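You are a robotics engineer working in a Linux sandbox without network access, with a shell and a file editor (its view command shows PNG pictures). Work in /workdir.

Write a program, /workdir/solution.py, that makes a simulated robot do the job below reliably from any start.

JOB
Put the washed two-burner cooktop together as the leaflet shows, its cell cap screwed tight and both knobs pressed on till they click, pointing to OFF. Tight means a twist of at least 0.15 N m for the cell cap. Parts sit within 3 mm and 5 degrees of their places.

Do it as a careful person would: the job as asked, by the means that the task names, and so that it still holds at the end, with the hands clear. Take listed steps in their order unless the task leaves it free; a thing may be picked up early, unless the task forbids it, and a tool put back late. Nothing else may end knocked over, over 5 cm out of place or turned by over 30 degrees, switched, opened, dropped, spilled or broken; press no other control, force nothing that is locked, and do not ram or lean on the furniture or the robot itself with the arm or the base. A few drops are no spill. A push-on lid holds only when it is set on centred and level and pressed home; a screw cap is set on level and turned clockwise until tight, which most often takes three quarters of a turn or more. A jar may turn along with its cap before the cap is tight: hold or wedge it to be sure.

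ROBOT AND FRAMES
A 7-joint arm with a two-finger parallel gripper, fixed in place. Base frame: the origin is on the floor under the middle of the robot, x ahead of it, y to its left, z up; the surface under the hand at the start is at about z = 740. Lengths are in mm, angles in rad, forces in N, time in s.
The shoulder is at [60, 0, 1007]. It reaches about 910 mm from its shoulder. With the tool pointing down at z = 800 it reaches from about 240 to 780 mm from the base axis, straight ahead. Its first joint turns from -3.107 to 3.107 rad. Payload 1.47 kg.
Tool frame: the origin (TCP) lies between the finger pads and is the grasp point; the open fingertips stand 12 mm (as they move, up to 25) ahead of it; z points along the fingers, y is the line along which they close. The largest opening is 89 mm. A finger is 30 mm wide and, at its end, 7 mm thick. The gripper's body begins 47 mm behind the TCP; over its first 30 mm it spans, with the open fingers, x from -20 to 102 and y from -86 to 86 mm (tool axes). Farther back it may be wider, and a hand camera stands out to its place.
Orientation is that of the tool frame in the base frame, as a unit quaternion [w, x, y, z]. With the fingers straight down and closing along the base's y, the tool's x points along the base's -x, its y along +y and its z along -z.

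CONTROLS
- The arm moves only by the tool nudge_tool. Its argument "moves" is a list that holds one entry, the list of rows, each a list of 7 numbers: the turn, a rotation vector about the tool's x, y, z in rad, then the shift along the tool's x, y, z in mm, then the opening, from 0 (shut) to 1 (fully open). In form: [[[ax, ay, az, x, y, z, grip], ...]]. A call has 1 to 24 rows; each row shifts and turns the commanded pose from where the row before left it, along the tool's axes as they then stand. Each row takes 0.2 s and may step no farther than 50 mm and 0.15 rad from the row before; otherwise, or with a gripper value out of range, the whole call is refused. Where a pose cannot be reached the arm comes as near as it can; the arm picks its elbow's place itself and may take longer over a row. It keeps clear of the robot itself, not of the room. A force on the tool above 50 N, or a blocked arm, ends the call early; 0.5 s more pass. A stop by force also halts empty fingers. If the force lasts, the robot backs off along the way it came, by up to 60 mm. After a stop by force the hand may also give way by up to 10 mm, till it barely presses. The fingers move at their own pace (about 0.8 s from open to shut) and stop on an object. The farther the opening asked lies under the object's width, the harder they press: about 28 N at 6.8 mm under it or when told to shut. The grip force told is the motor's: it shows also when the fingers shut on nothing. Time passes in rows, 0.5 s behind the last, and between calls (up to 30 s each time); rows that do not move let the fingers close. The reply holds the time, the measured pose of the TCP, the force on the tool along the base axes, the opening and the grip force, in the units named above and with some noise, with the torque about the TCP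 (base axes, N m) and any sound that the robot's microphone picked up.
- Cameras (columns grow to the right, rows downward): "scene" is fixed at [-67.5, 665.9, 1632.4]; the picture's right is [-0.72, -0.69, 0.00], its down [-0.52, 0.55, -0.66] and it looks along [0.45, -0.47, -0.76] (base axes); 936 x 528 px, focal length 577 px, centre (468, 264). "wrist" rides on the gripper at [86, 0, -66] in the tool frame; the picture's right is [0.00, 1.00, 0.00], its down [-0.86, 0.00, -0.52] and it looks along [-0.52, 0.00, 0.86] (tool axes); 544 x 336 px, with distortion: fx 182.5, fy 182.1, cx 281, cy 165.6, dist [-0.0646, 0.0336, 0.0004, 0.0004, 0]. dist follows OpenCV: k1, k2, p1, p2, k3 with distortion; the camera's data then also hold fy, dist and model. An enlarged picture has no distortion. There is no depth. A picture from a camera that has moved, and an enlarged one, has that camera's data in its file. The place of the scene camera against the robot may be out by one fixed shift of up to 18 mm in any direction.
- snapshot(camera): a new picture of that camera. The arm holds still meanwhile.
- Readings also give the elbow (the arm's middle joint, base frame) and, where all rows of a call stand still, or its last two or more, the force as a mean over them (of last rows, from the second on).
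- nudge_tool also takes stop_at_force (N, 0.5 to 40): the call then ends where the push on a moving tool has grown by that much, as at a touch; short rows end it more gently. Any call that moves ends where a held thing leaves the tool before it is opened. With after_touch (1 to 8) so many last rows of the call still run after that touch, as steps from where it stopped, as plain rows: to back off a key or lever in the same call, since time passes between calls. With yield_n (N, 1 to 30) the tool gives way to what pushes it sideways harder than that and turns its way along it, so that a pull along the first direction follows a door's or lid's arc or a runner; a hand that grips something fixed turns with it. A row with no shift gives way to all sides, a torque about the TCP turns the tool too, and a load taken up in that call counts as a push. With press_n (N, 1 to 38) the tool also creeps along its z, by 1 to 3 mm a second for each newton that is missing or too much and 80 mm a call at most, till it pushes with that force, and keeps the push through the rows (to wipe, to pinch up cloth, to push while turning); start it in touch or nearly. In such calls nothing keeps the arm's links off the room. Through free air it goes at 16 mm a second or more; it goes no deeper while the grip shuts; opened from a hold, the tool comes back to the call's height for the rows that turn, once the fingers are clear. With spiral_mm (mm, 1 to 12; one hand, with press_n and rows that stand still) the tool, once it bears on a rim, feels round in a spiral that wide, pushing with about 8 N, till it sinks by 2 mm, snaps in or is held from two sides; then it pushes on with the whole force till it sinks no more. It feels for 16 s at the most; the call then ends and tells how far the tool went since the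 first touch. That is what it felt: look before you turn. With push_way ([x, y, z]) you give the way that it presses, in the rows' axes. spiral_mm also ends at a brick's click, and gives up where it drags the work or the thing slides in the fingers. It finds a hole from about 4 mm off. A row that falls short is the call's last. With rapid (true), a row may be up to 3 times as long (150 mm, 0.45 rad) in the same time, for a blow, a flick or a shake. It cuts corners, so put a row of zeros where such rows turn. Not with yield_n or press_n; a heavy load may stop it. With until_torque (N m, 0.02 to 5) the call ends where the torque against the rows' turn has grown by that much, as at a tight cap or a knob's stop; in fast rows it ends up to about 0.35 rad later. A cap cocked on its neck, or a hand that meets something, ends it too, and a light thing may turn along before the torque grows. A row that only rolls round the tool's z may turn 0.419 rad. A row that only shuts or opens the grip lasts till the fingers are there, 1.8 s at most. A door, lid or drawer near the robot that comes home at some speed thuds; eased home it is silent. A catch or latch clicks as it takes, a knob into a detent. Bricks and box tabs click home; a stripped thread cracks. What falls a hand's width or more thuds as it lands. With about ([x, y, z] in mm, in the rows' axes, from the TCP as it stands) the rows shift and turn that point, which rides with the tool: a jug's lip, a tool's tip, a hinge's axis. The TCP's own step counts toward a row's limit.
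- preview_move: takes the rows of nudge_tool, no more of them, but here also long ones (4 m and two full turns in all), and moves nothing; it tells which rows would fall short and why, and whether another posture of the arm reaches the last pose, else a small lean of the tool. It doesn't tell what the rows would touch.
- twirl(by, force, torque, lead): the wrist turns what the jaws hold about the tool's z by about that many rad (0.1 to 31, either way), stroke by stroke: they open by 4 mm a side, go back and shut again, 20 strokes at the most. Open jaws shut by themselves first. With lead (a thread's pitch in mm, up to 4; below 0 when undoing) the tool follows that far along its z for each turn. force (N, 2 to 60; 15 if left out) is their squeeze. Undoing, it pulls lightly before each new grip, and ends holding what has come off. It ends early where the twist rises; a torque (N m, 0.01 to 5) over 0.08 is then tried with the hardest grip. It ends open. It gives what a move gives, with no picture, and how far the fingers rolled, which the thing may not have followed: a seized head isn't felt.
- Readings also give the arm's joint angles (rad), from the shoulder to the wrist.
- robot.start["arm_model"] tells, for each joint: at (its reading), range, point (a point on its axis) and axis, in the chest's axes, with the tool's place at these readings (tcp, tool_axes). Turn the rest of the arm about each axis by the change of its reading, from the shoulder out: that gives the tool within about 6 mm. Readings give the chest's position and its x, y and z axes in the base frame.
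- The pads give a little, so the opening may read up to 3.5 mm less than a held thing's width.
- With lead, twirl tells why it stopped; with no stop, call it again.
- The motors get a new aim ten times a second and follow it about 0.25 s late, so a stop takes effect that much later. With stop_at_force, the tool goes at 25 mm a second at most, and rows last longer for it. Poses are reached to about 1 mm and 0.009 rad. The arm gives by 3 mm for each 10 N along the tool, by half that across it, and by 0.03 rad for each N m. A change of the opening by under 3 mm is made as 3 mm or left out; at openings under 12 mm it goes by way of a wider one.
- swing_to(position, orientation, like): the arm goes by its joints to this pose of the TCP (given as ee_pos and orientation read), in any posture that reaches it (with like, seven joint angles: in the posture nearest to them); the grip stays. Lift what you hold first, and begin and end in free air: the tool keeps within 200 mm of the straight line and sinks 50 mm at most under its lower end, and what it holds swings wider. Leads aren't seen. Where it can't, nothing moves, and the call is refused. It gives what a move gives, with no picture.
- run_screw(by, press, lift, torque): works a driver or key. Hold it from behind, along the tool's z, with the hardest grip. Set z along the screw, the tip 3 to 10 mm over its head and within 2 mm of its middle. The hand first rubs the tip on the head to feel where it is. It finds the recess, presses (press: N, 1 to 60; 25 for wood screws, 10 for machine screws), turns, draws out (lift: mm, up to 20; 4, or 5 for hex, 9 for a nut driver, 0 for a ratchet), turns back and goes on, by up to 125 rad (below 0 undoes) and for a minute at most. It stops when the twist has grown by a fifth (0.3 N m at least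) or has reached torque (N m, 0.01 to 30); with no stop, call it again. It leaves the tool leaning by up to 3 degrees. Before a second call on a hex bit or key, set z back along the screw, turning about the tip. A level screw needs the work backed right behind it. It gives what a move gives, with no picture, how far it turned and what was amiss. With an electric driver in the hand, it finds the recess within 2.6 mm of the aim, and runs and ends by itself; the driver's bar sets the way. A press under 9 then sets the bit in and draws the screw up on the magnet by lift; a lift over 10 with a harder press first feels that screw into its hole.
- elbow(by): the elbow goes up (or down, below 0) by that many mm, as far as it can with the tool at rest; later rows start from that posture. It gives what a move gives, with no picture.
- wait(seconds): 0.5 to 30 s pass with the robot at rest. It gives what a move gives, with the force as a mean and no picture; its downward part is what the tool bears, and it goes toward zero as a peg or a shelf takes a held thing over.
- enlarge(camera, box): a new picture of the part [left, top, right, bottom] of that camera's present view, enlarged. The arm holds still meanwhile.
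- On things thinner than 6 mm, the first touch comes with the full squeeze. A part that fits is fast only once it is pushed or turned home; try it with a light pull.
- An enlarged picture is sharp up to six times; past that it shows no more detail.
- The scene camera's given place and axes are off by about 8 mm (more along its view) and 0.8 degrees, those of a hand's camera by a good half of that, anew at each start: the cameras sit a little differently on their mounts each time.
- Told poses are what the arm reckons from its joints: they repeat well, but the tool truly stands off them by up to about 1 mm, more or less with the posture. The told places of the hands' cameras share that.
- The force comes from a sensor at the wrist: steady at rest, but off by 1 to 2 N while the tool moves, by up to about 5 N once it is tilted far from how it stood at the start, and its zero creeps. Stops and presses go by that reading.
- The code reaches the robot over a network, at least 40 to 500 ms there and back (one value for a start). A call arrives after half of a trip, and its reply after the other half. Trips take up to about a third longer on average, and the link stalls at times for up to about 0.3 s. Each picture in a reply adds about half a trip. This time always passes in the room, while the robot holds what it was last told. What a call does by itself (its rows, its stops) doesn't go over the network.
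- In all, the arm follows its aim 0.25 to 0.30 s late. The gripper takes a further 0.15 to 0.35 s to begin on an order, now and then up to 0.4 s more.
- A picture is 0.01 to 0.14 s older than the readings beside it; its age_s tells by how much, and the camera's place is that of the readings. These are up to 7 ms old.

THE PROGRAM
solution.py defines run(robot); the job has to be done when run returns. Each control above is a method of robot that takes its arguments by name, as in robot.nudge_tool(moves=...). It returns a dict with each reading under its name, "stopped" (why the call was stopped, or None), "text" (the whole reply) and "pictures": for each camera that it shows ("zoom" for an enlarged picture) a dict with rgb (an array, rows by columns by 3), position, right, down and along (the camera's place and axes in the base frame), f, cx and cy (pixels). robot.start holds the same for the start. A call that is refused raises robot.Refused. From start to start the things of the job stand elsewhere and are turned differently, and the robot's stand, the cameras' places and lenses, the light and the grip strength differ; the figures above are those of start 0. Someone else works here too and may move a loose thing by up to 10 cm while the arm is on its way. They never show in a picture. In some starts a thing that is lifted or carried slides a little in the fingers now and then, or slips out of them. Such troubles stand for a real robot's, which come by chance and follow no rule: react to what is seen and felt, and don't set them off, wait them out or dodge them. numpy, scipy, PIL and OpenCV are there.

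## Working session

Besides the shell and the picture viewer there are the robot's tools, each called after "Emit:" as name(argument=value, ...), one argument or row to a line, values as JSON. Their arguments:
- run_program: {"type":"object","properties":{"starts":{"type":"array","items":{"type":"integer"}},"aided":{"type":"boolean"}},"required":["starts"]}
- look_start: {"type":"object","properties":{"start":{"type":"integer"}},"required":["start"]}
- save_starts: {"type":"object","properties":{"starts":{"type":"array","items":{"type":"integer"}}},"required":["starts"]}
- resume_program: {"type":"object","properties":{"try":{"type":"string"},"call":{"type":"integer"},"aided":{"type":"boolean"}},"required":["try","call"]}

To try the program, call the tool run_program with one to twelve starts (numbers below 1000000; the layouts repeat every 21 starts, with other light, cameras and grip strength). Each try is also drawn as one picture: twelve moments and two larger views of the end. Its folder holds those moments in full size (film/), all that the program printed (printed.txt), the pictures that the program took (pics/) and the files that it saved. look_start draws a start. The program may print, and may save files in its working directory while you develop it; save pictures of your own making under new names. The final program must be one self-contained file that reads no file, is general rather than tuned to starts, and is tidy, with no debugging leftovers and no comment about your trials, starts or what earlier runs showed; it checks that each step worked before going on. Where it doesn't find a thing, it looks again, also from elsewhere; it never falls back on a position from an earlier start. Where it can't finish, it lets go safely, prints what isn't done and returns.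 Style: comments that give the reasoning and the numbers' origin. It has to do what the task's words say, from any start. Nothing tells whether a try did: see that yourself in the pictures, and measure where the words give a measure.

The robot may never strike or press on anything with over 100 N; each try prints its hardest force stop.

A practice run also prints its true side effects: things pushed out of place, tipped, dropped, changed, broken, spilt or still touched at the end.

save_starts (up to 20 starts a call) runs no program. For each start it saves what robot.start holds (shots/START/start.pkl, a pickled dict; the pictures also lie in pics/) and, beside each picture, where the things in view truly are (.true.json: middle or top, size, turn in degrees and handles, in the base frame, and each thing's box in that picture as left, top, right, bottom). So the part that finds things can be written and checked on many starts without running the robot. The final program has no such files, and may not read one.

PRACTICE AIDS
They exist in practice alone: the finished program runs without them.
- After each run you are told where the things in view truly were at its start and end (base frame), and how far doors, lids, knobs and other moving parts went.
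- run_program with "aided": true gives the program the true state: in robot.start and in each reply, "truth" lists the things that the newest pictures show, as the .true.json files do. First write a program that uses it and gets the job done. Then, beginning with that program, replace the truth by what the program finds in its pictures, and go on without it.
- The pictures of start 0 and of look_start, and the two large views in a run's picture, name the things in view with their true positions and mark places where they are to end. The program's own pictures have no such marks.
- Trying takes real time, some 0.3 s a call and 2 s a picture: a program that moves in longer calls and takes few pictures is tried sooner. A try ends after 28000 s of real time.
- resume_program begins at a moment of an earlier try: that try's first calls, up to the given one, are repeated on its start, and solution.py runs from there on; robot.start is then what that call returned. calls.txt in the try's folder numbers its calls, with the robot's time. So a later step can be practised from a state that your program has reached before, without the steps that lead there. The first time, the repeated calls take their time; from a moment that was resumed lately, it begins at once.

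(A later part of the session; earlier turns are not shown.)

Emit:
run_program(
  starts=[0,2,3,5,8,9,10,11,12,17,18,19],
)

```text
start 0: the program ran to its end; ended at 911 s after 395 calls; force stops 0; side effects: none; picture: runs/018_start0/film.png
truly, at the start (base frame, mm): drip ring middle [729.0, 406.0, 748.0], turned -65.0 degrees; large burner cup middle [366.0, -81.0, 756.0], turned -90.0 degrees; large flame ring middle [313.0, 101.0, 748.0], turned 168.0 degrees; large flame cover middle [317.0, -269.0, 747.0], turned 58.0 degrees; pot stand middle [418.0, 418.0, 773.0], turned -59.0 degrees; drip ring middle [733.0, -421.0, 748.0], turned -4.0 degrees; small burner cup middle [297.0, -8.0, 756.0], turned -62.0 degrees; small flame ring middle [336.0, -155.0, 748.0], turned 164.0 degrees; small flame cover middle [352.0, 215.0, 747.0], turned 142.0 degrees; pot stand middle [380.0, -466.0, 773.0], turned 25.0 degrees; igniter cell middle [375.0, 610.0, 765.0], turned 107.0 degrees; control knob middle [515.0, 593.0, 753.0], turned 59.0 degrees; control knob middle [556.0, -434.0, 753.0], turned 34.0 degrees; cell cap middle [332.0, -645.0, 751.0], turned 59.0 degrees; two-burner cooktop middle [565.0, -15.0, 786.0], turned -90.0 degrees
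truly, at the end (base frame, mm): drip ring middle [580.0, 150.0, 823.0], turned -81.0 degrees; large burner cup middle [581.0, 150.0, 833.0], turned -67.0 degrees; large flame ring middle [581.0, 150.0, 851.0], turned 146.0 degrees; large flame cover middle [317.0, -269.0, 747.0], turned 58.0 degrees; pot stand middle [418.0, 418.0, 773.0], turned -59.0 degrees; drip ring middle [581.0, -151.0, 823.0], turned 7.0 degrees; small burner cup middle [581.0, -150.0, 833.0], turned -98.0 degrees; small flame cover middle [352.0, 215.0, 747.0], turned 142.0 degrees; pot stand middle [380.0, -466.0, 773.0], turned 25.0 degrees; control knob middle [515.0, 593.0, 753.0], turned 59.0 degrees; control knob middle [556.0, -434.0, 753.0], turned 34.0 degrees; cell cap middle [660.0, 0.0, 826.0], turned 130.0 degrees; two-burner cooktop middle [565.0, -15.0, 786.0], turned -90.0 degrees
Stopped: no loose small ring was found. Not done: small ring on the small socket, large cover on the large socket, small cover on the small socket, pot stand on the large socket, pot stand on the small socket, knob on the left spindle, knob on the right spindle.

start 2: the program ran to its end; ended at 1319 s after 508 calls; force stops 0; side effects: none; picture: runs/018_start2/film.png
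truly, at the start (base frame, mm): drip ring middle [645.0, 413.0, 748.0], turned 165.0 degrees; large burner cup middle [218.0, -8.0, 756.0], turned -180.0 degrees; large flame ring middle [309.0, 220.0, 748.0], turned 142.0 degrees; large flame cover middle [269.0, -209.0, 747.0], turned -176.0 degrees; pot stand middle [331.0, 423.0, 773.0], turned -42.0 degrees; drip ring middle [587.0, -458.0, 748.0], turned 171.0 degrees; small burner cup middle [312.0, 127.0, 756.0], turned 110.0 degrees; small flame ring middle [311.0, 6.0, 748.0], turned 26.0 degrees; small flame cover middle [213.0, 169.0, 747.0], turned 62.0 degrees; pot stand middle [356.0, -445.0, 773.0], turned -41.0 degrees; igniter cell middle [251.0, 632.0, 765.0], turned 46.0 degrees; control knob middle [336.0, 452.0, 753.0], turned -118.0 degrees; control knob middle [514.0, -622.0, 753.0], turned 77.0 degrees; cell cap middle [255.0, -614.0, 751.0], turned 159.0 degrees; two-burner cooktop middle [515.0, -15.0, 786.0], turned -90.0 degrees
truly, at the end (base frame, mm): drip ring middle [530.0, 149.0, 824.0], turned 107.0 degrees; large burner cup middle [530.0, 150.0, 833.0], turned -157.0 degrees; large flame ring middle [530.0, 151.0, 851.0], turned 126.0 degrees; large flame cover middle [530.0, 150.0, 861.0], turned -144.0 degrees; pot stand middle [488.0, 418.0, 773.0], turned -135.0 degrees; drip ring middle [531.0, -150.0, 823.0], turned -137.0 degrees; small burner cup middle [530.0, -150.0, 833.0], turned 71.0 degrees; small flame ring middle [531.0, -150.0, 851.0], turned -2.0 degrees; small flame cover middle [531.0, -151.0, 861.0], turned 3.0 degrees; pot stand middle [531.0, 145.0, 848.0], turned 18.0 degrees; control knob middle [336.0, 452.0, 753.0], turned -118.0 degrees; control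 knob middle [514.0, -622.0, 753.0], turned 77.0 degrees; cell cap middle [610.0, 0.0, 826.0], turned -142.0 degrees; two-burner cooktop middle [515.0, -15.0, 786.0], turned -90.0 degrees
Stopped: time cap. Not done: pot stand on the small socket, knob on the left spindle, knob on the right spindle.

start 3: the program ran to its end; ended at 780 s after 354 calls; force stops 0; side effects: none; picture: runs/018_start3/film.png
truly, at the start (base frame, mm): drip ring middle [641.0, 529.0, 748.0], turned 104.0 degrees; large burner cup middle [240.0, -3.0, 756.0], turned -3.0 degrees; large flame ring middle [285.0, 262.0, 748.0], turned 103.0 degrees; large flame cover middle [269.0, -159.0, 747.0], turned -97.0 degrees; pot stand middle [360.0, 533.0, 773.0], turned -39.0 degrees; drip ring middle [614.0, -433.0, 748.0], turned 129.0 degrees; small burner cup middle [255.0, 155.0, 756.0], turned 18.0 degrees; small flame ring middle [317.0, 25.0, 748.0], turned 8.0 degrees; small flame cover middle [270.0, 364.0, 747.0], turned -160.0 degrees; pot stand middle [358.0, -335.0, 773.0], turned -60.0 degrees; igniter cell middle [519.0, 716.0, 765.0], turned -174.0 degrees; control knob middle [344.0, 743.0, 753.0], turned 158.0 degrees; control knob middle [448.0, -517.0, 753.0], turned 173.0 degrees; cell cap middle [350.0, -555.0, 751.0], turned -41.0 degrees; two-burner cooktop middle [515.0, 85.0, 786.0], turned -90.0 degrees
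truly, at the end (base frame, mm): drip ring middle [531.0, 250.0, 823.0], turned 88.0 degrees; large burner cup middle [530.0, 251.0, 833.0], turned 20.0 degrees; large flame ring middle [285.0, 262.0, 748.0], turned 103.0 degrees; large flame cover middle [269.0, -159.0, 747.0], turned -97.0 degrees; pot stand middle [360.0, 533.0, 773.0], turned -39.0 degrees; drip ring middle [529.0, -50.0, 823.0], turned -122.0 degrees; small burner cup middle [204.0, 124.0, 757.0], turned 6.0 degrees; small flame ring middle [317.0, 25.0, 748.0], turned 8.0 degrees; small flame cover middle [270.0, 364.0, 747.0], turned -160.0 degrees; pot stand middle [358.0, -335.0, 773.0], turned -60.0 degrees; control knob middle [344.0, 743.0, 753.0], turned 158.0 degrees; control knob middle [448.0, -517.0, 753.0], turned 173.0 degrees; cell cap middle [610.0, 100.0, 826.0], turned 134.0 degrees; two-burner cooktop middle [515.0, 85.0, 786.0], turned -90.0 degrees; leaflet middle [831.0, -32.0, 873.0], turned -72.0 degrees
Stopped: the parts do not stay in place. Not done: small cup on the small socket, large ring on the large socket, small ring on the small socket, large cover on the large socket, small cover on the small socket, pot stand on the large socket, pot stand on the small socket, knob on the left spindle, knob on the right spindle.

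start 5: the program ran to its end; ended at 1535 s after 686 calls; force stops 0; side effects: none; picture: runs/018_start5/film.png
truly, at the start (base frame, mm): drip ring middle [638.0, 333.0, 748.0], turned -64.0 degrees; large burner cup middle [291.0, -221.0, 756.0], turned 15.0 degrees; large flame ring middle [300.0, 44.0, 748.0], turned 86.0 degrees; large flame cover middle [498.0, -460.0, 747.0], turned 90.0 degrees; pot stand middle [308.0, 468.0, 773.0], turned 88.0 degrees; drip ring middle [710.0, -527.0, 748.0], turned -171.0 degrees; small burner cup middle [287.0, -300.0, 756.0], turned 18.0 degrees; small flame ring middle [230.0, -47.0, 748.0], turned 175.0 degrees; small flame cover middle [319.0, 172.0, 747.0], turned 116.0 degrees; pot stand middle [297.0, -584.0, 773.0], turned 6.0 degrees; igniter cell middle [458.0, 543.0, 765.0], turned 89.0 degrees; control knob middle [338.0, 323.0, 753.0], turned -91.0 degrees; control knob middle [328.0, -433.0, 753.0], turned -140.0 degrees; cell cap middle [373.0, -725.0, 751.0], turned -114.0 degrees
truly, at the end (base frame, mm): drip ring middle [530.0, 50.0, 823.0], turned -92.0 degrees; large burner cup middle [531.0, 50.0, 833.0], turned 38.0 degrees; large flame ring middle [530.0, 50.0, 851.0], turned -33.0 degrees; large flame cover middle [531.0, 50.0, 861.0], turned 136.0 degrees; pot stand middle [530.0, 50.0, 848.0], turned 90.0 degrees; drip ring middle [530.0, -251.0, 823.0], turned -159.0 degrees; small burner cup middle [530.0, -250.0, 833.0], turned -107.0 degrees; small flame ring middle [530.0, -250.0, 851.0], turned 135.0 degrees; small flame cover middle [530.0, -250.0, 861.0], turned 12.0 degrees; pot stand middle [530.0, -250.0, 848.0], turned 0.0 degrees; control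 knob middle [338.0, 323.0, 753.0], turned -91.0 degrees; control knob middle [328.0, -433.0, 753.0], turned -140.0 degrees; cell cap middle [610.0, -100.0, 826.0], turned -57.0 degrees; two-burner cooktop middle [515.0, -115.0, 786.0], turned -90.0 degrees; leaflet middle [828.0, -153.0, 873.0], turned -80.0 degrees
Stopped: time cap. Not done: knob on the left spindle, knob on the right spindle.

start 8: the program ran to its end; ended at 1407 s after 593 calls; force stops 0; side effects: none; picture: runs/018_start8/film.png
truly, at the start (base frame, mm): drip ring middle [734.0, 449.0, 748.0], turned -147.0 degrees; large burner cup middle [305.0, -20.0, 756.0], turned 66.0 degrees; large flame ring middle [224.0, 157.0, 748.0], turned 175.0 degrees; large flame cover middle [306.0, -271.0, 747.0], turned -88.0 degrees; pot stand middle [377.0, 439.0, 773.0], turned -46.0 degrees; drip ring middle [597.0, -534.0, 748.0], turned -122.0 degrees; small burner cup middle [290.0, 74.0, 756.0], turned -110.0 degrees; small flame ring middle [281.0, -127.0, 748.0], turned 39.0 degrees; small flame cover middle [313.0, 235.0, 747.0], turned -49.0 degrees; pot stand middle [351.0, -456.0, 773.0], turned 148.0 degrees; igniter cell middle [209.0, 598.0, 765.0], turned 57.0 degrees; control knob middle [524.0, 633.0, 753.0], turned 28.0 degrees; control knob middle [410.0, -622.0, 753.0], turned 57.0 degrees; cell cap middle [251.0, -639.0, 751.0], turned -27.0 degrees; two-burner cooktop middle [515.0, -15.0, 786.0], turned -90.0 degrees
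truly, at the end (base frame, mm): drip ring middle [531.0, 150.0, 823.0], turned -156.0 degrees; large burner cup middle [530.0, 151.0, 833.0], turned 135.0 degrees; large flame ring middle [530.0, 151.0, 851.0], turned -106.0 degrees; large flame cover middle [531.0, 151.0, 861.0], turned 61.0 degrees; pot stand middle [530.0, 150.0, 848.0], turned -90.0 degrees; drip ring middle [530.0, -150.0, 823.0], turned -28.0 degrees; small burner cup middle [530.0, -150.0, 833.0], turned -149.0 degrees; small flame ring middle [530.0, -150.0, 851.0], turned 50.0 degrees; small flame cover middle [531.0, -150.0, 861.0], turned 137.0 degrees; pot stand middle [530.0, -150.0, 848.0], turned -90.0 degrees; control knob middle [407.0, 40.0, 829.0], turned -90.0 degrees; control knob middle [407.0, -40.0, 830.0], turned -90.0 degrees; cell cap middle [610.0, 0.0, 826.0], turned 79.0 degrees; two-burner cooktop middle [515.0, -15.0, 786.0], turned -90.0 degrees
Stopped: time cap. Not done: knob on the right spindle.

start 9: the program ran to its end; ended at 1467 s after 772 calls; force stops 0; side effects: none; picture: runs/018_start9/film.png
truly, at the start (base frame, mm): drip ring middle [673.0, 504.0, 748.0], turned -71.0 degrees; large burner cup middle [298.0, 25.0, 756.0], turned -62.0 degrees; large flame ring middle [215.0, 129.0, 748.0], turned 96.0 degrees; large flame cover middle [248.0, -159.0, 747.0], turned -100.0 degrees; pot stand middle [329.0, 588.0, 773.0], turned 6.0 degrees; drip ring middle [716.0, -370.0, 748.0], turned -72.0 degrees; small burner cup middle [302.0, 151.0, 756.0], turned -134.0 degrees; small flame ring middle [238.0, -80.0, 748.0], turned 71.0 degrees; small flame cover middle [225.0, 295.0, 747.0], turned -134.0 degrees; pot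 stand middle [358.0, -348.0, 773.0], turned -152.0 degrees; igniter cell middle [503.0, 460.0, 765.0], turned -7.0 degrees; control knob middle [269.0, 733.0, 753.0], turned -77.0 degrees; control knob middle [479.0, -516.0, 753.0], turned 172.0 degrees; cell cap middle [395.0, -539.0, 751.0], turned -58.0 degrees; two-burner cooktop middle [515.0, 85.0, 786.0], turned -90.0 degrees
truly, at the end (base frame, mm): drip ring middle [673.0, 504.0, 748.0], turned -71.0 degrees; large burner cup middle [270.0, 35.0, 756.0], turned 107.0 degrees; large flame ring middle [262.0, 159.0, 748.0], turned -163.0 degrees; large flame cover middle [441.0, -249.0, 747.0], turned -29.0 degrees; pot stand middle [326.0, 589.0, 773.0], turned 6.0 degrees; drip ring middle [716.0, -370.0, 748.0], turned -72.0 degrees; small burner cup middle [243.0, 431.0, 756.0], turned -51.0 degrees; small flame ring middle [310.0, -64.0, 748.0], turned 76.0 degrees; small flame cover middle [226.0, 295.0, 747.0], turned -103.0 degrees; pot stand middle [358.0, -349.0, 773.0], turned -152.0 degrees; igniter cell middle [503.0, 460.0, 765.0], turned -8.0 degrees; control knob middle [269.0, 733.0, 753.0], turned -77.0 degrees; control knob middle [537.0, -360.0, 753.0], turned -162.0 degrees; cell cap middle [466.0, -496.0, 751.0], turned 52.0 degrees; two-burner cooktop middle [515.0, 85.0, 786.0], turned -90.0 degrees
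The cooktop is put together.

start 10: the program ran to its end; ended at 1334 s after 611 calls; force stops 0; side effects: none; picture: runs/018_start10/film.png
truly, at the start (base frame, mm): drip ring middle [648.0, 452.0, 748.0], turned -81.0 degrees; large burner cup middle [309.0, -11.0, 756.0], turned 43.0 degrees; large flame ring middle [309.0, 125.0, 748.0], turned -132.0 degrees; large flame cover middle [224.0, -124.0, 747.0], turned -107.0 degrees; pot stand middle [374.0, 449.0, 773.0], turned -93.0 degrees; drip ring middle [674.0, -483.0, 748.0], turned 84.0 degrees; small burner cup middle [304.0, 219.0, 756.0], turned 95.0 degrees; small flame ring middle [319.0, -195.0, 748.0], turned 172.0 degrees; small flame cover middle [210.0, 24.0, 747.0], turned 40.0 degrees; pot stand middle [343.0, -444.0, 773.0], turned -39.0 degrees; igniter cell middle [240.0, 618.0, 765.0], turned 164.0 degrees; control knob middle [458.0, 619.0, 753.0], turned 166.0 degrees; control knob middle [707.0, -299.0, 753.0], turned 19.0 degrees; cell cap middle [295.0, -611.0, 751.0], turned 119.0 degrees; two-burner cooktop middle [515.0, -15.0, 786.0], turned -90.0 degrees; leaflet middle [825.0, -16.0, 873.0], turned -87.0 degrees
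truly, at the end (base frame, mm): drip ring middle [529.0, 150.0, 823.0], turned -97.0 degrees; large burner cup middle [530.0, 150.0, 833.0], turned 39.0 degrees; large flame ring middle [531.0, 150.0, 851.0], turned 85.0 degrees; large flame cover middle [531.0, 150.0, 861.0], turned -49.0 degrees; pot stand middle [530.0, 151.0, 848.0], turned -90.0 degrees; drip ring middle [531.0, -150.0, 823.0], turned 92.0 degrees; small burner cup middle [531.0, -150.0, 833.0], turned 36.0 degrees; small flame ring middle [531.0, -150.0, 851.0], turned -28.0 degrees; small flame cover middle [531.0, -150.0, 861.0], turned 11.0 degrees; pot stand middle [531.0, -150.0, 848.0], turned 0.0 degrees; control knob middle [407.0, -40.0, 829.0], turned -90.0 degrees; control knob middle [407.0, 40.0, 829.0], turned -91.0 degrees; cell cap middle [610.0, 0.0, 826.0], turned -169.0 degrees; two-burner cooktop middle [515.0, -15.0, 786.0], turned -90.0 degrees; leaflet middle [825.0, -16.0, 873.0], turned -87.0 degrees
The cooktop is put together.

start 11: the program ran to its end; ended at 1377 s after 598 calls; force stops 0; side effects: none; picture: runs/018_start11/film.png
truly, at the start (base frame, mm): drip ring middle [600.0, 417.0, 748.0], turned -88.0 degrees; large burner cup middle [289.0, -44.0, 756.0], turned -107.0 degrees; large flame ring middle [276.0, 60.0, 748.0], turned -87.0 degrees; large flame cover middle [263.0, -222.0, 747.0], turned 46.0 degrees; pot stand middle [355.0, 415.0, 773.0], turned 174.0 degrees; drip ring middle [772.0, -350.0, 748.0], turned -3.0 degrees; small burner cup middle [240.0, 270.0, 756.0], turned 0.0 degrees; small flame ring middle [254.0, -129.0, 748.0], turned 94.0 degrees; small flame cover middle [304.0, 194.0, 747.0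], turned -59.0 degrees; pot stand middle [387.0, -427.0, 773.0], turned -62.0 degrees; igniter cell middle [287.0, 662.0, 765.0], turned 90.0 degrees; control knob middle [308.0, 557.0, 753.0], turned -115.0 degrees; control knob middle [408.0, -591.0, 753.0], turned -41.0 degrees; cell cap middle [285.0, -649.0, 751.0], turned -2.0 degrees; two-burner cooktop middle [515.0, -15.0, 786.0], turned -90.0 degrees
truly, at the end (base frame, mm): drip ring middle [531.0, 150.0, 823.0], turned -141.0 degrees; large burner cup middle [530.0, 150.0, 833.0], turned -50.0 degrees; large flame ring middle [530.0, 150.0, 851.0], turned 39.0 degrees; large flame cover middle [531.0, 150.0, 861.0], turned 115.0 degrees; pot stand middle [530.0, 150.0, 848.0], turned -180.0 degrees; drip ring middle [530.0, -150.0, 823.0], turned 50.0 degrees; small burner cup middle [530.0, -150.0, 833.0], turned 139.0 degrees; small flame ring middle [531.0, -150.0, 851.0], turned 106.0 degrees; small flame cover middle [531.0, -149.0, 861.0], turned -98.0 degrees; pot stand middle [531.0, -150.0, 848.0], turned -90.0 degrees; control knob middle [407.0, 40.0, 829.0], turned -90.0 degrees; control knob middle [407.0, -40.0, 829.0], turned -90.0 degrees; cell cap middle [610.0, 0.0, 826.0], turned 68.0 degrees; two-burner cooktop middle [515.0, -15.0, 786.0], turned -90.0 degrees; leaflet middle [855.0, 89.0, 873.0], turned -78.0 degrees
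The cooktop is put together.

start 12: the program ran to its end; ended at 203 s after 91 calls; force stops 0; side effects: none; picture: runs/018_start12/film.png
truly, at the start (base frame, mm): drip ring middle [728.0, 460.0, 748.0], turned 134.0 degrees; large burner cup middle [310.0, -60.0, 756.0], turned -107.0 degrees; large flame ring middle [305.0, 69.0, 748.0], turned 162.0 degrees; large flame cover middle [257.0, -278.0, 747.0], turned -40.0 degrees; pot stand middle [365.0, 418.0, 773.0], turned -37.0 degrees; drip ring middle [560.0, -409.0, 748.0], turned -90.0 degrees; small burner cup middle [281.0, 169.0, 756.0], turned -42.0 degrees; small flame ring middle [298.0, -157.0, 748.0], turned -55.0 degrees; small flame cover middle [269.0, 252.0, 747.0], turned 18.0 degrees; pot stand middle [300.0, -447.0, 773.0], turned -18.0 degrees; igniter cell middle [225.0, 600.0, 765.0], turned 135.0 degrees; control knob middle [422.0, 607.0, 753.0], turned -98.0 degrees; control knob middle [595.0, -576.0, 753.0], turned -163.0 degrees; cell cap middle [464.0, -580.0, 751.0], turned 55.0 degrees; two-burner cooktop middle [515.0, -15.0, 786.0], turned -90.0 degrees
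truly, at the end (base frame, mm): drip ring middle [728.0, 460.0, 748.0], turned 134.0 degrees; large burner cup middle [310.0, -60.0, 756.0], turned -107.0 degrees; large flame ring middle [305.0, 69.0, 748.0], turned 162.0 degrees; large flame cover middle [257.0, -278.0, 747.0], turned -40.0 degrees; pot stand middle [365.0, 418.0, 773.0], turned -37.0 degrees; drip ring middle [560.0, -409.0, 748.0], turned -90.0 degrees; small burner cup middle [281.0, 169.0, 756.0], turned -42.0 degrees; small flame ring middle [298.0, -157.0, 748.0], turned -55.0 degrees; small flame cover middle [269.0, 252.0, 747.0], turned 18.0 degrees; pot stand middle [300.0, -447.0, 773.0], turned -18.0 degrees; igniter cell middle [312.0, 235.0, 753.0], turned -176.0 degrees; control knob middle [422.0, 607.0, 753.0], turned -98.0 degrees; control knob middle [595.0, -576.0, 753.0], turned -163.0 degrees; cell cap middle [464.0, -580.0, 751.0], turned 55.0 degrees; two-burner cooktop middle [515.0, -15.0, 786.0], turned -90.0 degrees
Stopped: the parts do not stay in place. Not done: cell on the holder, cap on the holder, drip ring on the large socket, drip ring on the small socket, large cup on the large socket, small cup on the small socket, large ring on the large socket, small ring on the small socket, large cover on the large socket, small cover on the small socket, pot stand on the large socket, pot stand on the small socket, knob on the left spindle, knob on the right spindle.

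start 17: the program ran to its end; ended at 1416 s after 637 calls; force stops 0; side effects: none; picture: runs/018_start17/film.png
truly, at the start (base frame, mm): drip ring middle [670.0, 306.0, 748.0], turned 132.0 degrees; large burner cup middle [241.0, -117.0, 756.0], turned 92.0 degrees; large flame ring middle [263.0, 72.0, 748.0], turned -124.0 degrees; large flame cover middle [233.0, -369.0, 747.0], turned -100.0 degrees; pot stand middle [360.0, 370.0, 773.0], turned 95.0 degrees; drip ring middle [640.0, -559.0, 748.0], turned -136.0 degrees; small burner cup middle [328.0, 221.0, 756.0], turned -67.0 degrees; small flame ring middle [280.0, -265.0, 748.0], turned 41.0 degrees; small flame cover middle [274.0, -40.0, 747.0], turned 119.0 degrees; pot stand middle [354.0, -533.0, 773.0], turned -41.0 degrees; igniter cell middle [324.0, 504.0, 765.0], turned -126.0 degrees; control knob middle [564.0, 490.0, 753.0], turned -110.0 degrees; control knob middle [265.0, -709.0, 753.0], turned 99.0 degrees; cell cap middle [361.0, -713.0, 751.0], turned 52.0 degrees
truly, at the end (base frame, mm): drip ring middle [670.0, 306.0, 748.0], turned 132.0 degrees; large burner cup middle [241.0, -103.0, 760.0], turned 101.0 degrees; large flame ring middle [280.0, 73.0, 748.0], turned -119.0 degrees; large flame cover middle [233.0, -371.0, 747.0], turned 180.0 degrees; pot stand middle [360.0, 370.0, 773.0], turned 95.0 degrees; drip ring middle [640.0, -559.0, 748.0], turned -136.0 degrees; small burner cup middle [282.0, 194.0, 756.0], turned 131.0 degrees; small flame ring middle [237.0, -244.0, 748.0], turned 97.0 degrees; small flame cover middle [312.0, -322.0, 747.0], turned 62.0 degrees; pot stand middle [306.0, -555.0, 773.0], turned -43.0 degrees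; igniter cell middle [500.0, 264.0, 765.0], turned -167.0 degrees; control knob middle [514.0, 338.0, 753.0], turned -55.0 degrees; control knob middle [265.0, -709.0, 753.0], turned 99.0 degrees; cell cap middle [361.0, -713.0, 751.0], turned 52.0 degrees
The cooktop is put together.

start 18: the program ran to its end; ended at 1088 s after 525 calls; force stops 0; side effects: none; picture: runs/018_start18/film.png
truly, at the start (base frame, mm): drip ring middle [676.0, 450.0, 748.0], turned -157.0 degrees; large burner cup middle [205.0, -7.0, 756.0], turned 83.0 degrees; large flame ring middle [284.0, 113.0, 748.0], turned 42.0 degrees; large flame cover middle [297.0, -164.0, 747.0], turned -82.0 degrees; pot stand middle [327.0, 451.0, 773.0], turned 65.0 degrees; drip ring middle [565.0, -405.0, 748.0], turned -89.0 degrees; small burner cup middle [297.0, 18.0, 756.0], turned 131.0 degrees; small flame ring middle [319.0, -73.0, 748.0], turned -151.0 degrees; small flame cover middle [287.0, 211.0, 747.0], turned -59.0 degrees; pot stand middle [340.0, -430.0, 773.0], turned -45.0 degrees; igniter cell middle [522.0, 547.0, 765.0], turned -60.0 degrees; control knob middle [429.0, 635.0, 753.0], turned -94.0 degrees; control knob middle [502.0, -538.0, 753.0], turned -180.0 degrees; cell cap middle [377.0, -627.0, 751.0], turned 64.0 degrees; two-burner cooktop middle [515.0, -15.0, 786.0], turned -90.0 degrees
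truly, at the end (base frame, mm): drip ring middle [676.0, 450.0, 748.0], turned -157.0 degrees; large burner cup middle [224.0, -104.0, 756.0], turned 78.0 degrees; large flame ring middle [246.0, 102.0, 748.0], turned 174.0 degrees; large flame cover middle [273.0, -218.0, 747.0], turned -102.0 degrees; pot stand middle [327.0, 451.0, 773.0], turned 65.0 degrees; drip ring middle [565.0, -405.0, 748.0], turned -89.0 degrees; small burner cup middle [320.0, 26.0, 757.0], turned -3.0 degrees; small flame ring middle [319.0, -73.0, 748.0], turned 81.0 degrees; pot stand middle [340.0, -435.0, 773.0], turned -43.0 degrees; igniter cell middle [502.0, 451.0, 765.0], turned -26.0 degrees; control knob middle [429.0, 635.0, 753.0], turned -94.0 degrees; control knob middle [472.0, -516.0, 753.0], turned -144.0 degrees; cell cap middle [377.0, -627.0, 751.0], turned 64.0 degrees; two-burner cooktop middle [515.0, -15.0, 786.0], turned -90.0 degrees
The cooktop is put together.

start 19: the program ran to its end; ended at 1393 s after 545 calls; force stops 0; side effects: none; picture: runs/018_start19/film.png
truly, at the start (base frame, mm): drip ring middle [613.0, 493.0, 748.0], turned 86.0 degrees; large burner cup middle [305.0, -5.0, 756.0], turned -86.0 degrees; large flame ring middle [328.0, -113.0, 748.0], turned 6.0 degrees; large flame cover middle [358.0, -302.0, 747.0], turned -90.0 degrees; pot stand middle [342.0, 426.0, 773.0], turned 164.0 degrees; drip ring middle [708.0, -410.0, 748.0], turned 95.0 degrees; small burner cup middle [374.0, 229.0, 756.0], turned 25.0 degrees; small flame ring middle [330.0, -194.0, 748.0], turned 101.0 degrees; small flame cover middle [510.0, 345.0, 747.0], turned 40.0 degrees; pot stand middle [419.0, -447.0, 773.0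], turned -170.0 degrees; igniter cell middle [461.0, 579.0, 765.0], turned 17.0 degrees; control knob middle [386.0, 592.0, 753.0], turned -75.0 degrees; control knob middle [295.0, -632.0, 753.0], turned -159.0 degrees; cell cap middle [464.0, -592.0, 751.0], turned 140.0 degrees
truly, at the end (base frame, mm): drip ring middle [580.0, 150.0, 823.0], turned 46.0 degrees; large burner cup middle [580.0, 150.0, 833.0], turned -61.0 degrees; large flame ring middle [580.0, 150.0, 851.0], turned 155.0 degrees; large flame cover middle [581.0, 150.0, 861.0], turned -55.0 degrees; pot stand middle [580.0, 150.0, 848.0], turned 180.0 degrees; drip ring middle [581.0, -151.0, 823.0], turned 106.0 degrees; small burner cup middle [580.0, -150.0, 833.0], turned -7.0 degrees; small flame ring middle [581.0, -150.0, 851.0], turned -75.0 degrees; small flame cover middle [580.0, -150.0, 861.0], turned -45.0 degrees; pot stand middle [580.0, -150.0, 848.0], turned 180.0 degrees; control knob middle [457.0, 40.0, 829.0], turned -90.0 degrees; control knob middle [323.0, -221.0, 752.0], turned -120.0 degrees; cell cap middle [660.0, 0.0, 826.0], turned -141.0 degrees; two-burner cooktop middle [565.0, -15.0, 786.0], turned -90.0 degrees
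Stopped: time cap. Not done: knob on the right spindle.
```

```bash
cd /workdir; cat > dev/story.py <<'E'
import sys,glob,re
for a in sys.argv[1:]:
  for d in sorted(glob.glob('/workdir/runs/'+a)):
    print('==',d.split('/')[-1])
    for l in open(d+'/log.txt').read().split('\n'):
        w=l.split(' ')
        if len(w)<2: continue
        if w[1] in('TROUBLE','NOTE','locate','set') or w[0] in('real','Traceback') or 'Error' in l or (w[1]=='chosen' and ' False ' in l and float(w[-2])>30):
            l=re.sub(r'\(stopped in row \d+: (.{25}).*\)',r'(\1)',l); l=re.sub(r'(\d\.\d)\d',r'\1',l) if w[1] in('TROUBLE','NOTE') else l
            l=re.sub(r' +',' ',l).replace('was held up or lost on its way','held up')
            if w[1]=='locate': l=re.sub(r' \[[^\]]*\] \[v',' [v',l)
            if w[1]=='set': l=l[:l.rindex('[')]
            print(l[:130])
E
python3 dev/story.py 018_start{0,2,3,5,8,10,11,12,19}
```

```text
== 018_start0
0s NOTE mode B /workdir/runs/018_start0
170s NOTE dropped cell [665.1 60.5 830.4 ]
170s TROUBLE the cell held up (out of reach) [663.7 60.9 929.4] 0.0
193s locate cell [664.66 60.51 840.66] 0.00 0.62 93.44 [v14]
537s NOTE dropped small cup [ 440.7 -111.2 830.4 ]
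537s TROUBLE the small cup held up (out of reach) [ 440.5 -111.8 916.7] 0.0
560s locate small cup [ 440.86 -113.19 831.24] 0.00 0.73 163.61 [v40]
634s TROUBLE the large ring is not between the fingers [313. 101.9 763.3] 78.4
655s locate large ring [286.76 178.13 748.86] 0.00 0.72 231.87 [v53]
733s NOTE dropped small ring [ 403.8 -163.7 830.3]
733s TROUBLE the small ring held up (out of reach) [ 402.9 -163.3 902.8] 0.0
real 1289 cpu 126
== 018_start2
0s NOTE mode B /workdir/runs/018_start2
340s NOTE dropped drip ring [511.2 206.3 847.9]
340s TROUBLE the drip ring held up (out of reach) [510.8 206.2 919.5] 0.0
361s locate drip ring [511.97 206.74 834.69] 0.16 0.73 642.86 [v23]
431s NOTE dropped drip ring [ 589.1 -379.5 814.9]
431s TROUBLE the drip ring held up (out of reach) [ 589.3 -380.4 885. ] 0.0
451s locate drip ring [ 587.42 -385.86 748.26] 0.00 0.79 742.88 [v33]
729s NOTE dropped large cover [323.8 64.8 798.9]
729s TROUBLE the large cover held up (out of reach) [323. 64.7 870.1] 0.0
748s locate large cover [320.07 62.55 747.48] 0.00 0.71 79.36 [v60]
843s NOTE dropped small cover [ 460.7 -108.4 846.2 ]
843s TROUBLE the small cover held up (out of reach) [ 460.1 -108.2 920.3] 0.0
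865s locate small cover [ 452.06 -101.61 826.1 ] 0.47 0.77 91.07 [v72]
945s NOTE dropped pot stand [487.2 352.9 829.8]
945s TROUBLE the pot stand held up (out of reach) [506.5 410. 944.9] 0.0
1239s locate pot stand [484.51 360.47 808.23] 0.46 0.54 299.14 [v95]
1282s TROUBLE the pot stand held up (the force on the tool cha) [515.3 327.9 921.4] 4.8
1303s set down [487.58 417.76 739.9 ] 0.00 0.00 [ 0.63 0.7 -0.38] 
real 1906 cpu 309
== 018_start3
0s NOTE mode B /workdir/runs/018_start3
216s NOTE dropped cap [ 592.8 -259.8 786.7]
216s TROUBLE the cap held up (out of reach) [ 592.4 -260.6 858.2] 0.0
236s locate cap [ 588.19 -257.88 751.24] 0.00 0.68 113.91 [v18]
259s TROUBLE the cap is not between the fingers [ 587.9 -258. 766.1] 62.0
278s locate cap [ 646.56 -321.32 751.46] 0.00 0.65 102.54 [v24]
481s NOTE dropped drip ring [ 542.6 -210.1 830.2]
481s TROUBLE the drip ring held up (out of reach) [ 544. -209.7 900.6] 0.0
503s locate drip ring [ 542.88 -221.52 790.36] 0.65 0.81 727.86 [v38]
628s NOTE dropped small cup [369.2 124.0 830.1]
628s TROUBLE the small cup held up (out of reach) [369.8 124.4 916.8] 0.0
653s locate small cup [390.29 45.4 864.73] 1.52 0.56 75.30 [v53]
672s chosen small cup [ 0.14 319.01 874.62 -0.06 -0.45 -0.14] False 30.56 1
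676s TROUBLE the small cup is not where it was [345.4 45. 937.4] 62.0
698s locate small cup [389.71 161.62 801.92] 1.62 0.50 16.91 [v60]
716s TROUBLE the hand cannot get to where the small cup needs it [598.3 98.2 917. ] 88.8
732s TROUBLE the hand cannot get to where the small cup needs it [598.6 98.5 918.4] 88.8
747s TROUBLE the hand cannot get to where the small cup needs it [598.5 98.6 916.5] 88.8
762s TROUBLE the hand cannot get to where the small cup needs it [598.4 98.2 916.9] 88.8
real 1045 cpu 114
== 018_start5
0s NOTE mode B /workdir/runs/018_start5
479s NOTE dropped small cup [ 371.8 -299.1 829.7]
479s TROUBLE the small cup held up (out of reach) [ 371.9 -300.2 916.3] 0.0
502s locate small cup [ 325.07 -293.47 757.23] 0.96 0.69 144.31 [v35]
555s set down [ 263.2 -315.32 739.76] 0.00 0.00 [0. 0.12 0.04] 
686s NOTE dropped small ring [ 476.8 -257.9 863.7]
686s TROUBLE the small ring held up (out of reach) [ 478.5 -258.7 935.8] 0.0
709s locate small ring [ 476.81 -257.56 829.27] 0.22 0.74 196.47 [v55]
784s NOTE dropped large cover [ 474.4 -415.9 811.9]
784s TROUBLE the large cover held up (out of reach) [ 474.6 -415.6 882.5] 0.0
804s locate large cover [ 528.66 -457.69 746.28] 3.13 0.71 178.69 [v67]
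823s chosen large cover [ -0.79 651.68 765.11 0.99 -0.34 1.24] False 100.00 1
866s set down [ 263.2 -315.32 784.25] 1.20 19.64 [0.23 0.01 0.99] 
888s locate large cover [ 246.25 -349.88 746.91] 0.00 0.83 95.76 [v77]
983s NOTE dropped small cover [ 337.8 -134.2 823.7]
983s TROUBLE the small cover held up (out of reach) [ 336.9 -133.8 898.1] 0.0
1003s locate small cover [ 285.88 -245.71 746.69] 3.13 0.78 156.21 [v86]
1024s chosen small cover [ -0.86 329.96 766.49 1. -0.32 1.26] False 102.54 1
1053s set down [ 263.2 -315.32 785.29] 1.20 26.27 [ 0.15 -0.46 0.5 ] 
1074s locate small cover [ 233.57 -336.44 746.1 ] 0.00 0.80 73.19 [v96]
1115s NOTE dropped small cover [ 529.8 -249.2 875.7]
1115s TROUBLE the small cover held up (out of reach) [ 530. -249.7 949.3] 0.0
1138s locate small cover [611.07 -99.57 825.86] 0.00 0.44 18.82 [v101]
1160s TROUBLE the small cover is not where it was [611.5 -99.5 916.6] 64.0
1195s locate small cover [714.46 -42.01 787.35] 1.58 0.18 1.38 [v109]
1225s locate small cover [609.99 -99.19 823.97] 0.21 0.47 27.05 [v112]
1247s TROUBLE the small cover is not where it was [622. -98.6 916. ] 64.0
1270s locate small cover [729.62 11.94 782.32] 0.95 0.17 -14.61 [v119]
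1293s locate small cover [611.17 -99.63 825.24] 0.00 0.43 18.07 [v121]
1315s TROUBLE the small cover is not where it was [610.3 -99.8 916.2] 64.0
1342s locate small cover [605.06 25.54 806.23] 1.30 0.40 2.73 [v128]
1363s locate small cover [ 529.96 -249.18 860.72] 0.00 0.91 116.34 [v130]
real 1945 cpu 223
== 018_start8
0s NOTE mode B /workdir/runs/018_start8
206s TROUBLE the cap held up (the force on the tool cha) [ 284. -622.5 780.4] 42.0
220s set down [ 250.75 -640.11 740.16] 0.00 0.00 [-0.57 -1.18 0.34] 
247s TROUBLE the cap held up (the force on the tool cha) [ 306.8 -612.8 784.1] 41.5
262s set down [ 250.75 -640.11 740.16] 0.00 0.00 [-0.08 -0.86 -0.1 ] 
451s NOTE dropped drip ring [525.4 253.4 848.1]
451s TROUBLE the drip ring held up (out of reach) [508.3 244.2 917.9] 0.0
474s locate drip ring [525.64 252.94 823.94] 0.00 0.74 666.04 [v31]
558s NOTE dropped drip ring [ 530.4 -150.3 849.1]
558s TROUBLE the drip ring held up (out of reach) [ 525.6 -149.1 922.5] 0.0
580s locate drip ring [ 530.63 -151.08 823.9 ] 0.00 0.71 606.33 [v41]
991s TROUBLE the pot stand is not where it was [ 363.4 -515.2 877.2] 28.8
1010s locate pot stand [ 320.06 -506.77 773.25] 0.00 0.53 288.31 [v79]
1062s NOTE dropped pot stand [ 456.4 -353.3 830.1]
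1062s TROUBLE the pot stand held up (out of reach) [ 495.3 -398.6 946.3] 0.0
1081s locate pot stand [ 463.74 -368.14 773.27] 0.00 0.55 330.17 [v84]
1212s set down [374.78 394.83 740.16] 0.00 0.00 [-0.06 0.87 -0.76] 
1305s set down [ 278.79 -455.48 740.16] 0.00 0.00 [ 0.21 -0.07 -2.1 ] 
1356s NOTE dropped knob [407.4 -40.2 845.1]
1356s TROUBLE the knob held up (out of reach) [407.5 -40.5 925.6] 0.0
1388s locate knob [407.54 -40.28 829.09] 0.00 0.62 110.98 [v109]
real 1912 cpu 194
== 018_start10
0s NOTE mode B /workdir/runs/018_start10
156s NOTE dropped cell [584.6 253.9 830.3 ]
156s TROUBLE the cell held up (out of reach) [585. 253.8 927. ] 0.0
178s locate cell [585.71 254.06 840.88] 0.00 0.71 124.40 [v14]
207s NOTE dropped cell [613.0 119.8 830.3]
207s TROUBLE the cell held up (out of reach) [613.2 119.6 927.1] 0.0
229s locate cell [613.38 119.78 839.94] 0.00 0.77 144.95 [v19]
256s NOTE dropped cell [614.6 53.0 830.3 ]
256s TROUBLE the cell held up (out of reach) [614.8 52.4 928.1] 0.0
278s locate cell [614.83 52.14 840.45] 0.00 0.74 136.64 [v24]
524s NOTE dropped drip ring [ 561.6 -399.7 785.6]
524s TROUBLE the drip ring held up (out of reach) [ 551.2 -393.8 856.6] 0.0
543s locate drip ring [ 561.94 -399.86 748.89] 0.00 0.83 804.84 [v42]
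630s NOTE dropped large cup [505.4 78.5 846.6]
630s TROUBLE the large cup held up (out of reach) [503.2 77.5 929.2] 0.0
651s locate large cup [505.22 78.16 847.63] 0.00 0.78 148.58 [v53]
900s locate small cover [209.7 24.19 747.21] 0.00 0.88 97.36 [v79]
1034s TROUBLE the pot stand held up (the force on the tool cha) [ 460.6 -409.1 905.7] 4.8
1054s set down [ 343.29 -445.08 740.29] 0.00 0.00 [ 0.18 0.24 -0.45] 
1155s set down [ 307.89 -403.94 740.29] 0.00 0.00 [ 0.1 0.03 -0.05] 
1248s set down [383.43 372.13 740.29] 0.00 0.00 [0.58 0.26 0.14] 
real 1817 cpu 153
== 018_start11
0s NOTE mode B /workdir/runs/018_start11
351s NOTE dropped drip ring [573.5 371.0 804.5]
351s TROUBLE the drip ring held up (out of reach) [573.6 370.8 875.1] 0.0
372s locate drip ring [573.28 370.79 748.98] 0.00 0.84 842.66 [v23]
471s NOTE dropped drip ring [ 539.1 -218.9 848.1]
471s TROUBLE the drip ring held up (out of reach) [ 525.9 -213. 919. ] 0.0
493s locate drip ring [ 539.93 -218.76 833.22] 0.17 0.77 723.12 [v33]
531s NOTE dropped drip ring [ 532.0 -178.7 846.7 ]
531s TROUBLE the drip ring held up (out of reach) [ 532.7 -184.5 918.4] 0.0
553s locate drip ring [ 531.77 -179.66 837.63] 0.20 0.73 644.78 [v40]
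697s NOTE dropped small cup [527.1 -69.2 846.4]
697s TROUBLE the small cup held up (out of reach) [528.3 -68.6 932.6] 0.0
720s locate small cup [527.12 -53.57 833.72] 1.11 0.64 137.58 [v56]
787s set down [599.96 417.28 740.19] 0.00 0.00 [-0.58 0.74 0.02] 
882s NOTE dropped large ring [458.3 122.4 846.5]
882s TROUBLE the large ring held up (out of reach) [457.9 122.1 916. ] 0.0
905s locate large ring [439.54 114.57 832.89] 0.46 0.81 309.87 [v72]
real 1801 cpu 143
== 018_start12
0s NOTE mode B /workdir/runs/018_start12
158s TROUBLE the cell held up (the held thing left the t) [370.2 204.6 884.4] 0.0
183s locate cell [311.6 235.31 753.34] 1.56 0.70 105.80 [v14]
183s TROUBLE the hand cannot get to where the cell needs it [299.6 247.4 866.9] 88.9
194s TROUBLE the hand cannot get to where the cell needs it [ 299.6 247.3 1060.1] 88.9
196s TROUBLE the hand cannot get to where the cell needs it [ 299.6 247.3 1059.9] 88.9
198s TROUBLE the hand cannot get to where the cell needs it [ 299.6 247.3 1059.9] 88.9
200s TROUBLE the hand cannot get to where the cell needs it [ 299.6 247.3 1059.9] 88.9
real 333 cpu 47
== 018_start19
0s NOTE mode B /workdir/runs/018_start19
238s NOTE dropped cap [ 665.9 -199.5 830.2]
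238s TROUBLE the cap held up (out of reach) [ 663.7 -199.2 900.8] 0.0
264s locate cap [ 665.21 -199.75 825.96] 0.00 0.70 118.95 [v18]
303s NOTE dropped cap [670.3 -91.5 830.2]
303s TROUBLE the cap held up (out of reach) [669.9 -91.4 902. ] 0.0
328s locate cap [670.11 -92.25 826.22] 0.00 0.63 96.46 [v24]
363s NOTE dropped cap [663.6 -34.7 847.2]
363s TROUBLE the cap held up (out of reach) [663.5 -34.7 917.7] 0.0
392s locate cap [663.95 -35.33 830.36] 0.24 0.65 84.03 [v30]
535s NOTE dropped drip ring [623.7 364.6 813.9]
535s TROUBLE the drip ring held up (out of reach) [622.1 363.7 886.1] 0.0
557s locate drip ring [623.16 365.53 748.86] 0.00 0.76 701.50 [v41]
606s NOTE dropped drip ring [579.6 149.8 849.2]
606s TROUBLE the drip ring held up (out of reach) [579.9 149.7 918.6] 0.0
632s locate drip ring [579.31 150.76 823.57] 0.00 0.69 588.22 [v47]
1197s TROUBLE the knob held up (the held thing left the t) [369.2 538.2 789.7] 0.0
1219s locate knob [369.44 542.51 752.24] 0.00 0.62 118.49 [v93]
1343s TROUBLE the knob held up (the held thing left the t) [ 330. -206.9 790.3] 0.0
1368s locate knob [ 322.53 -220.54 751.02] 0.00 0.66 130.97 [v102]
real 1906 cpu 185
```

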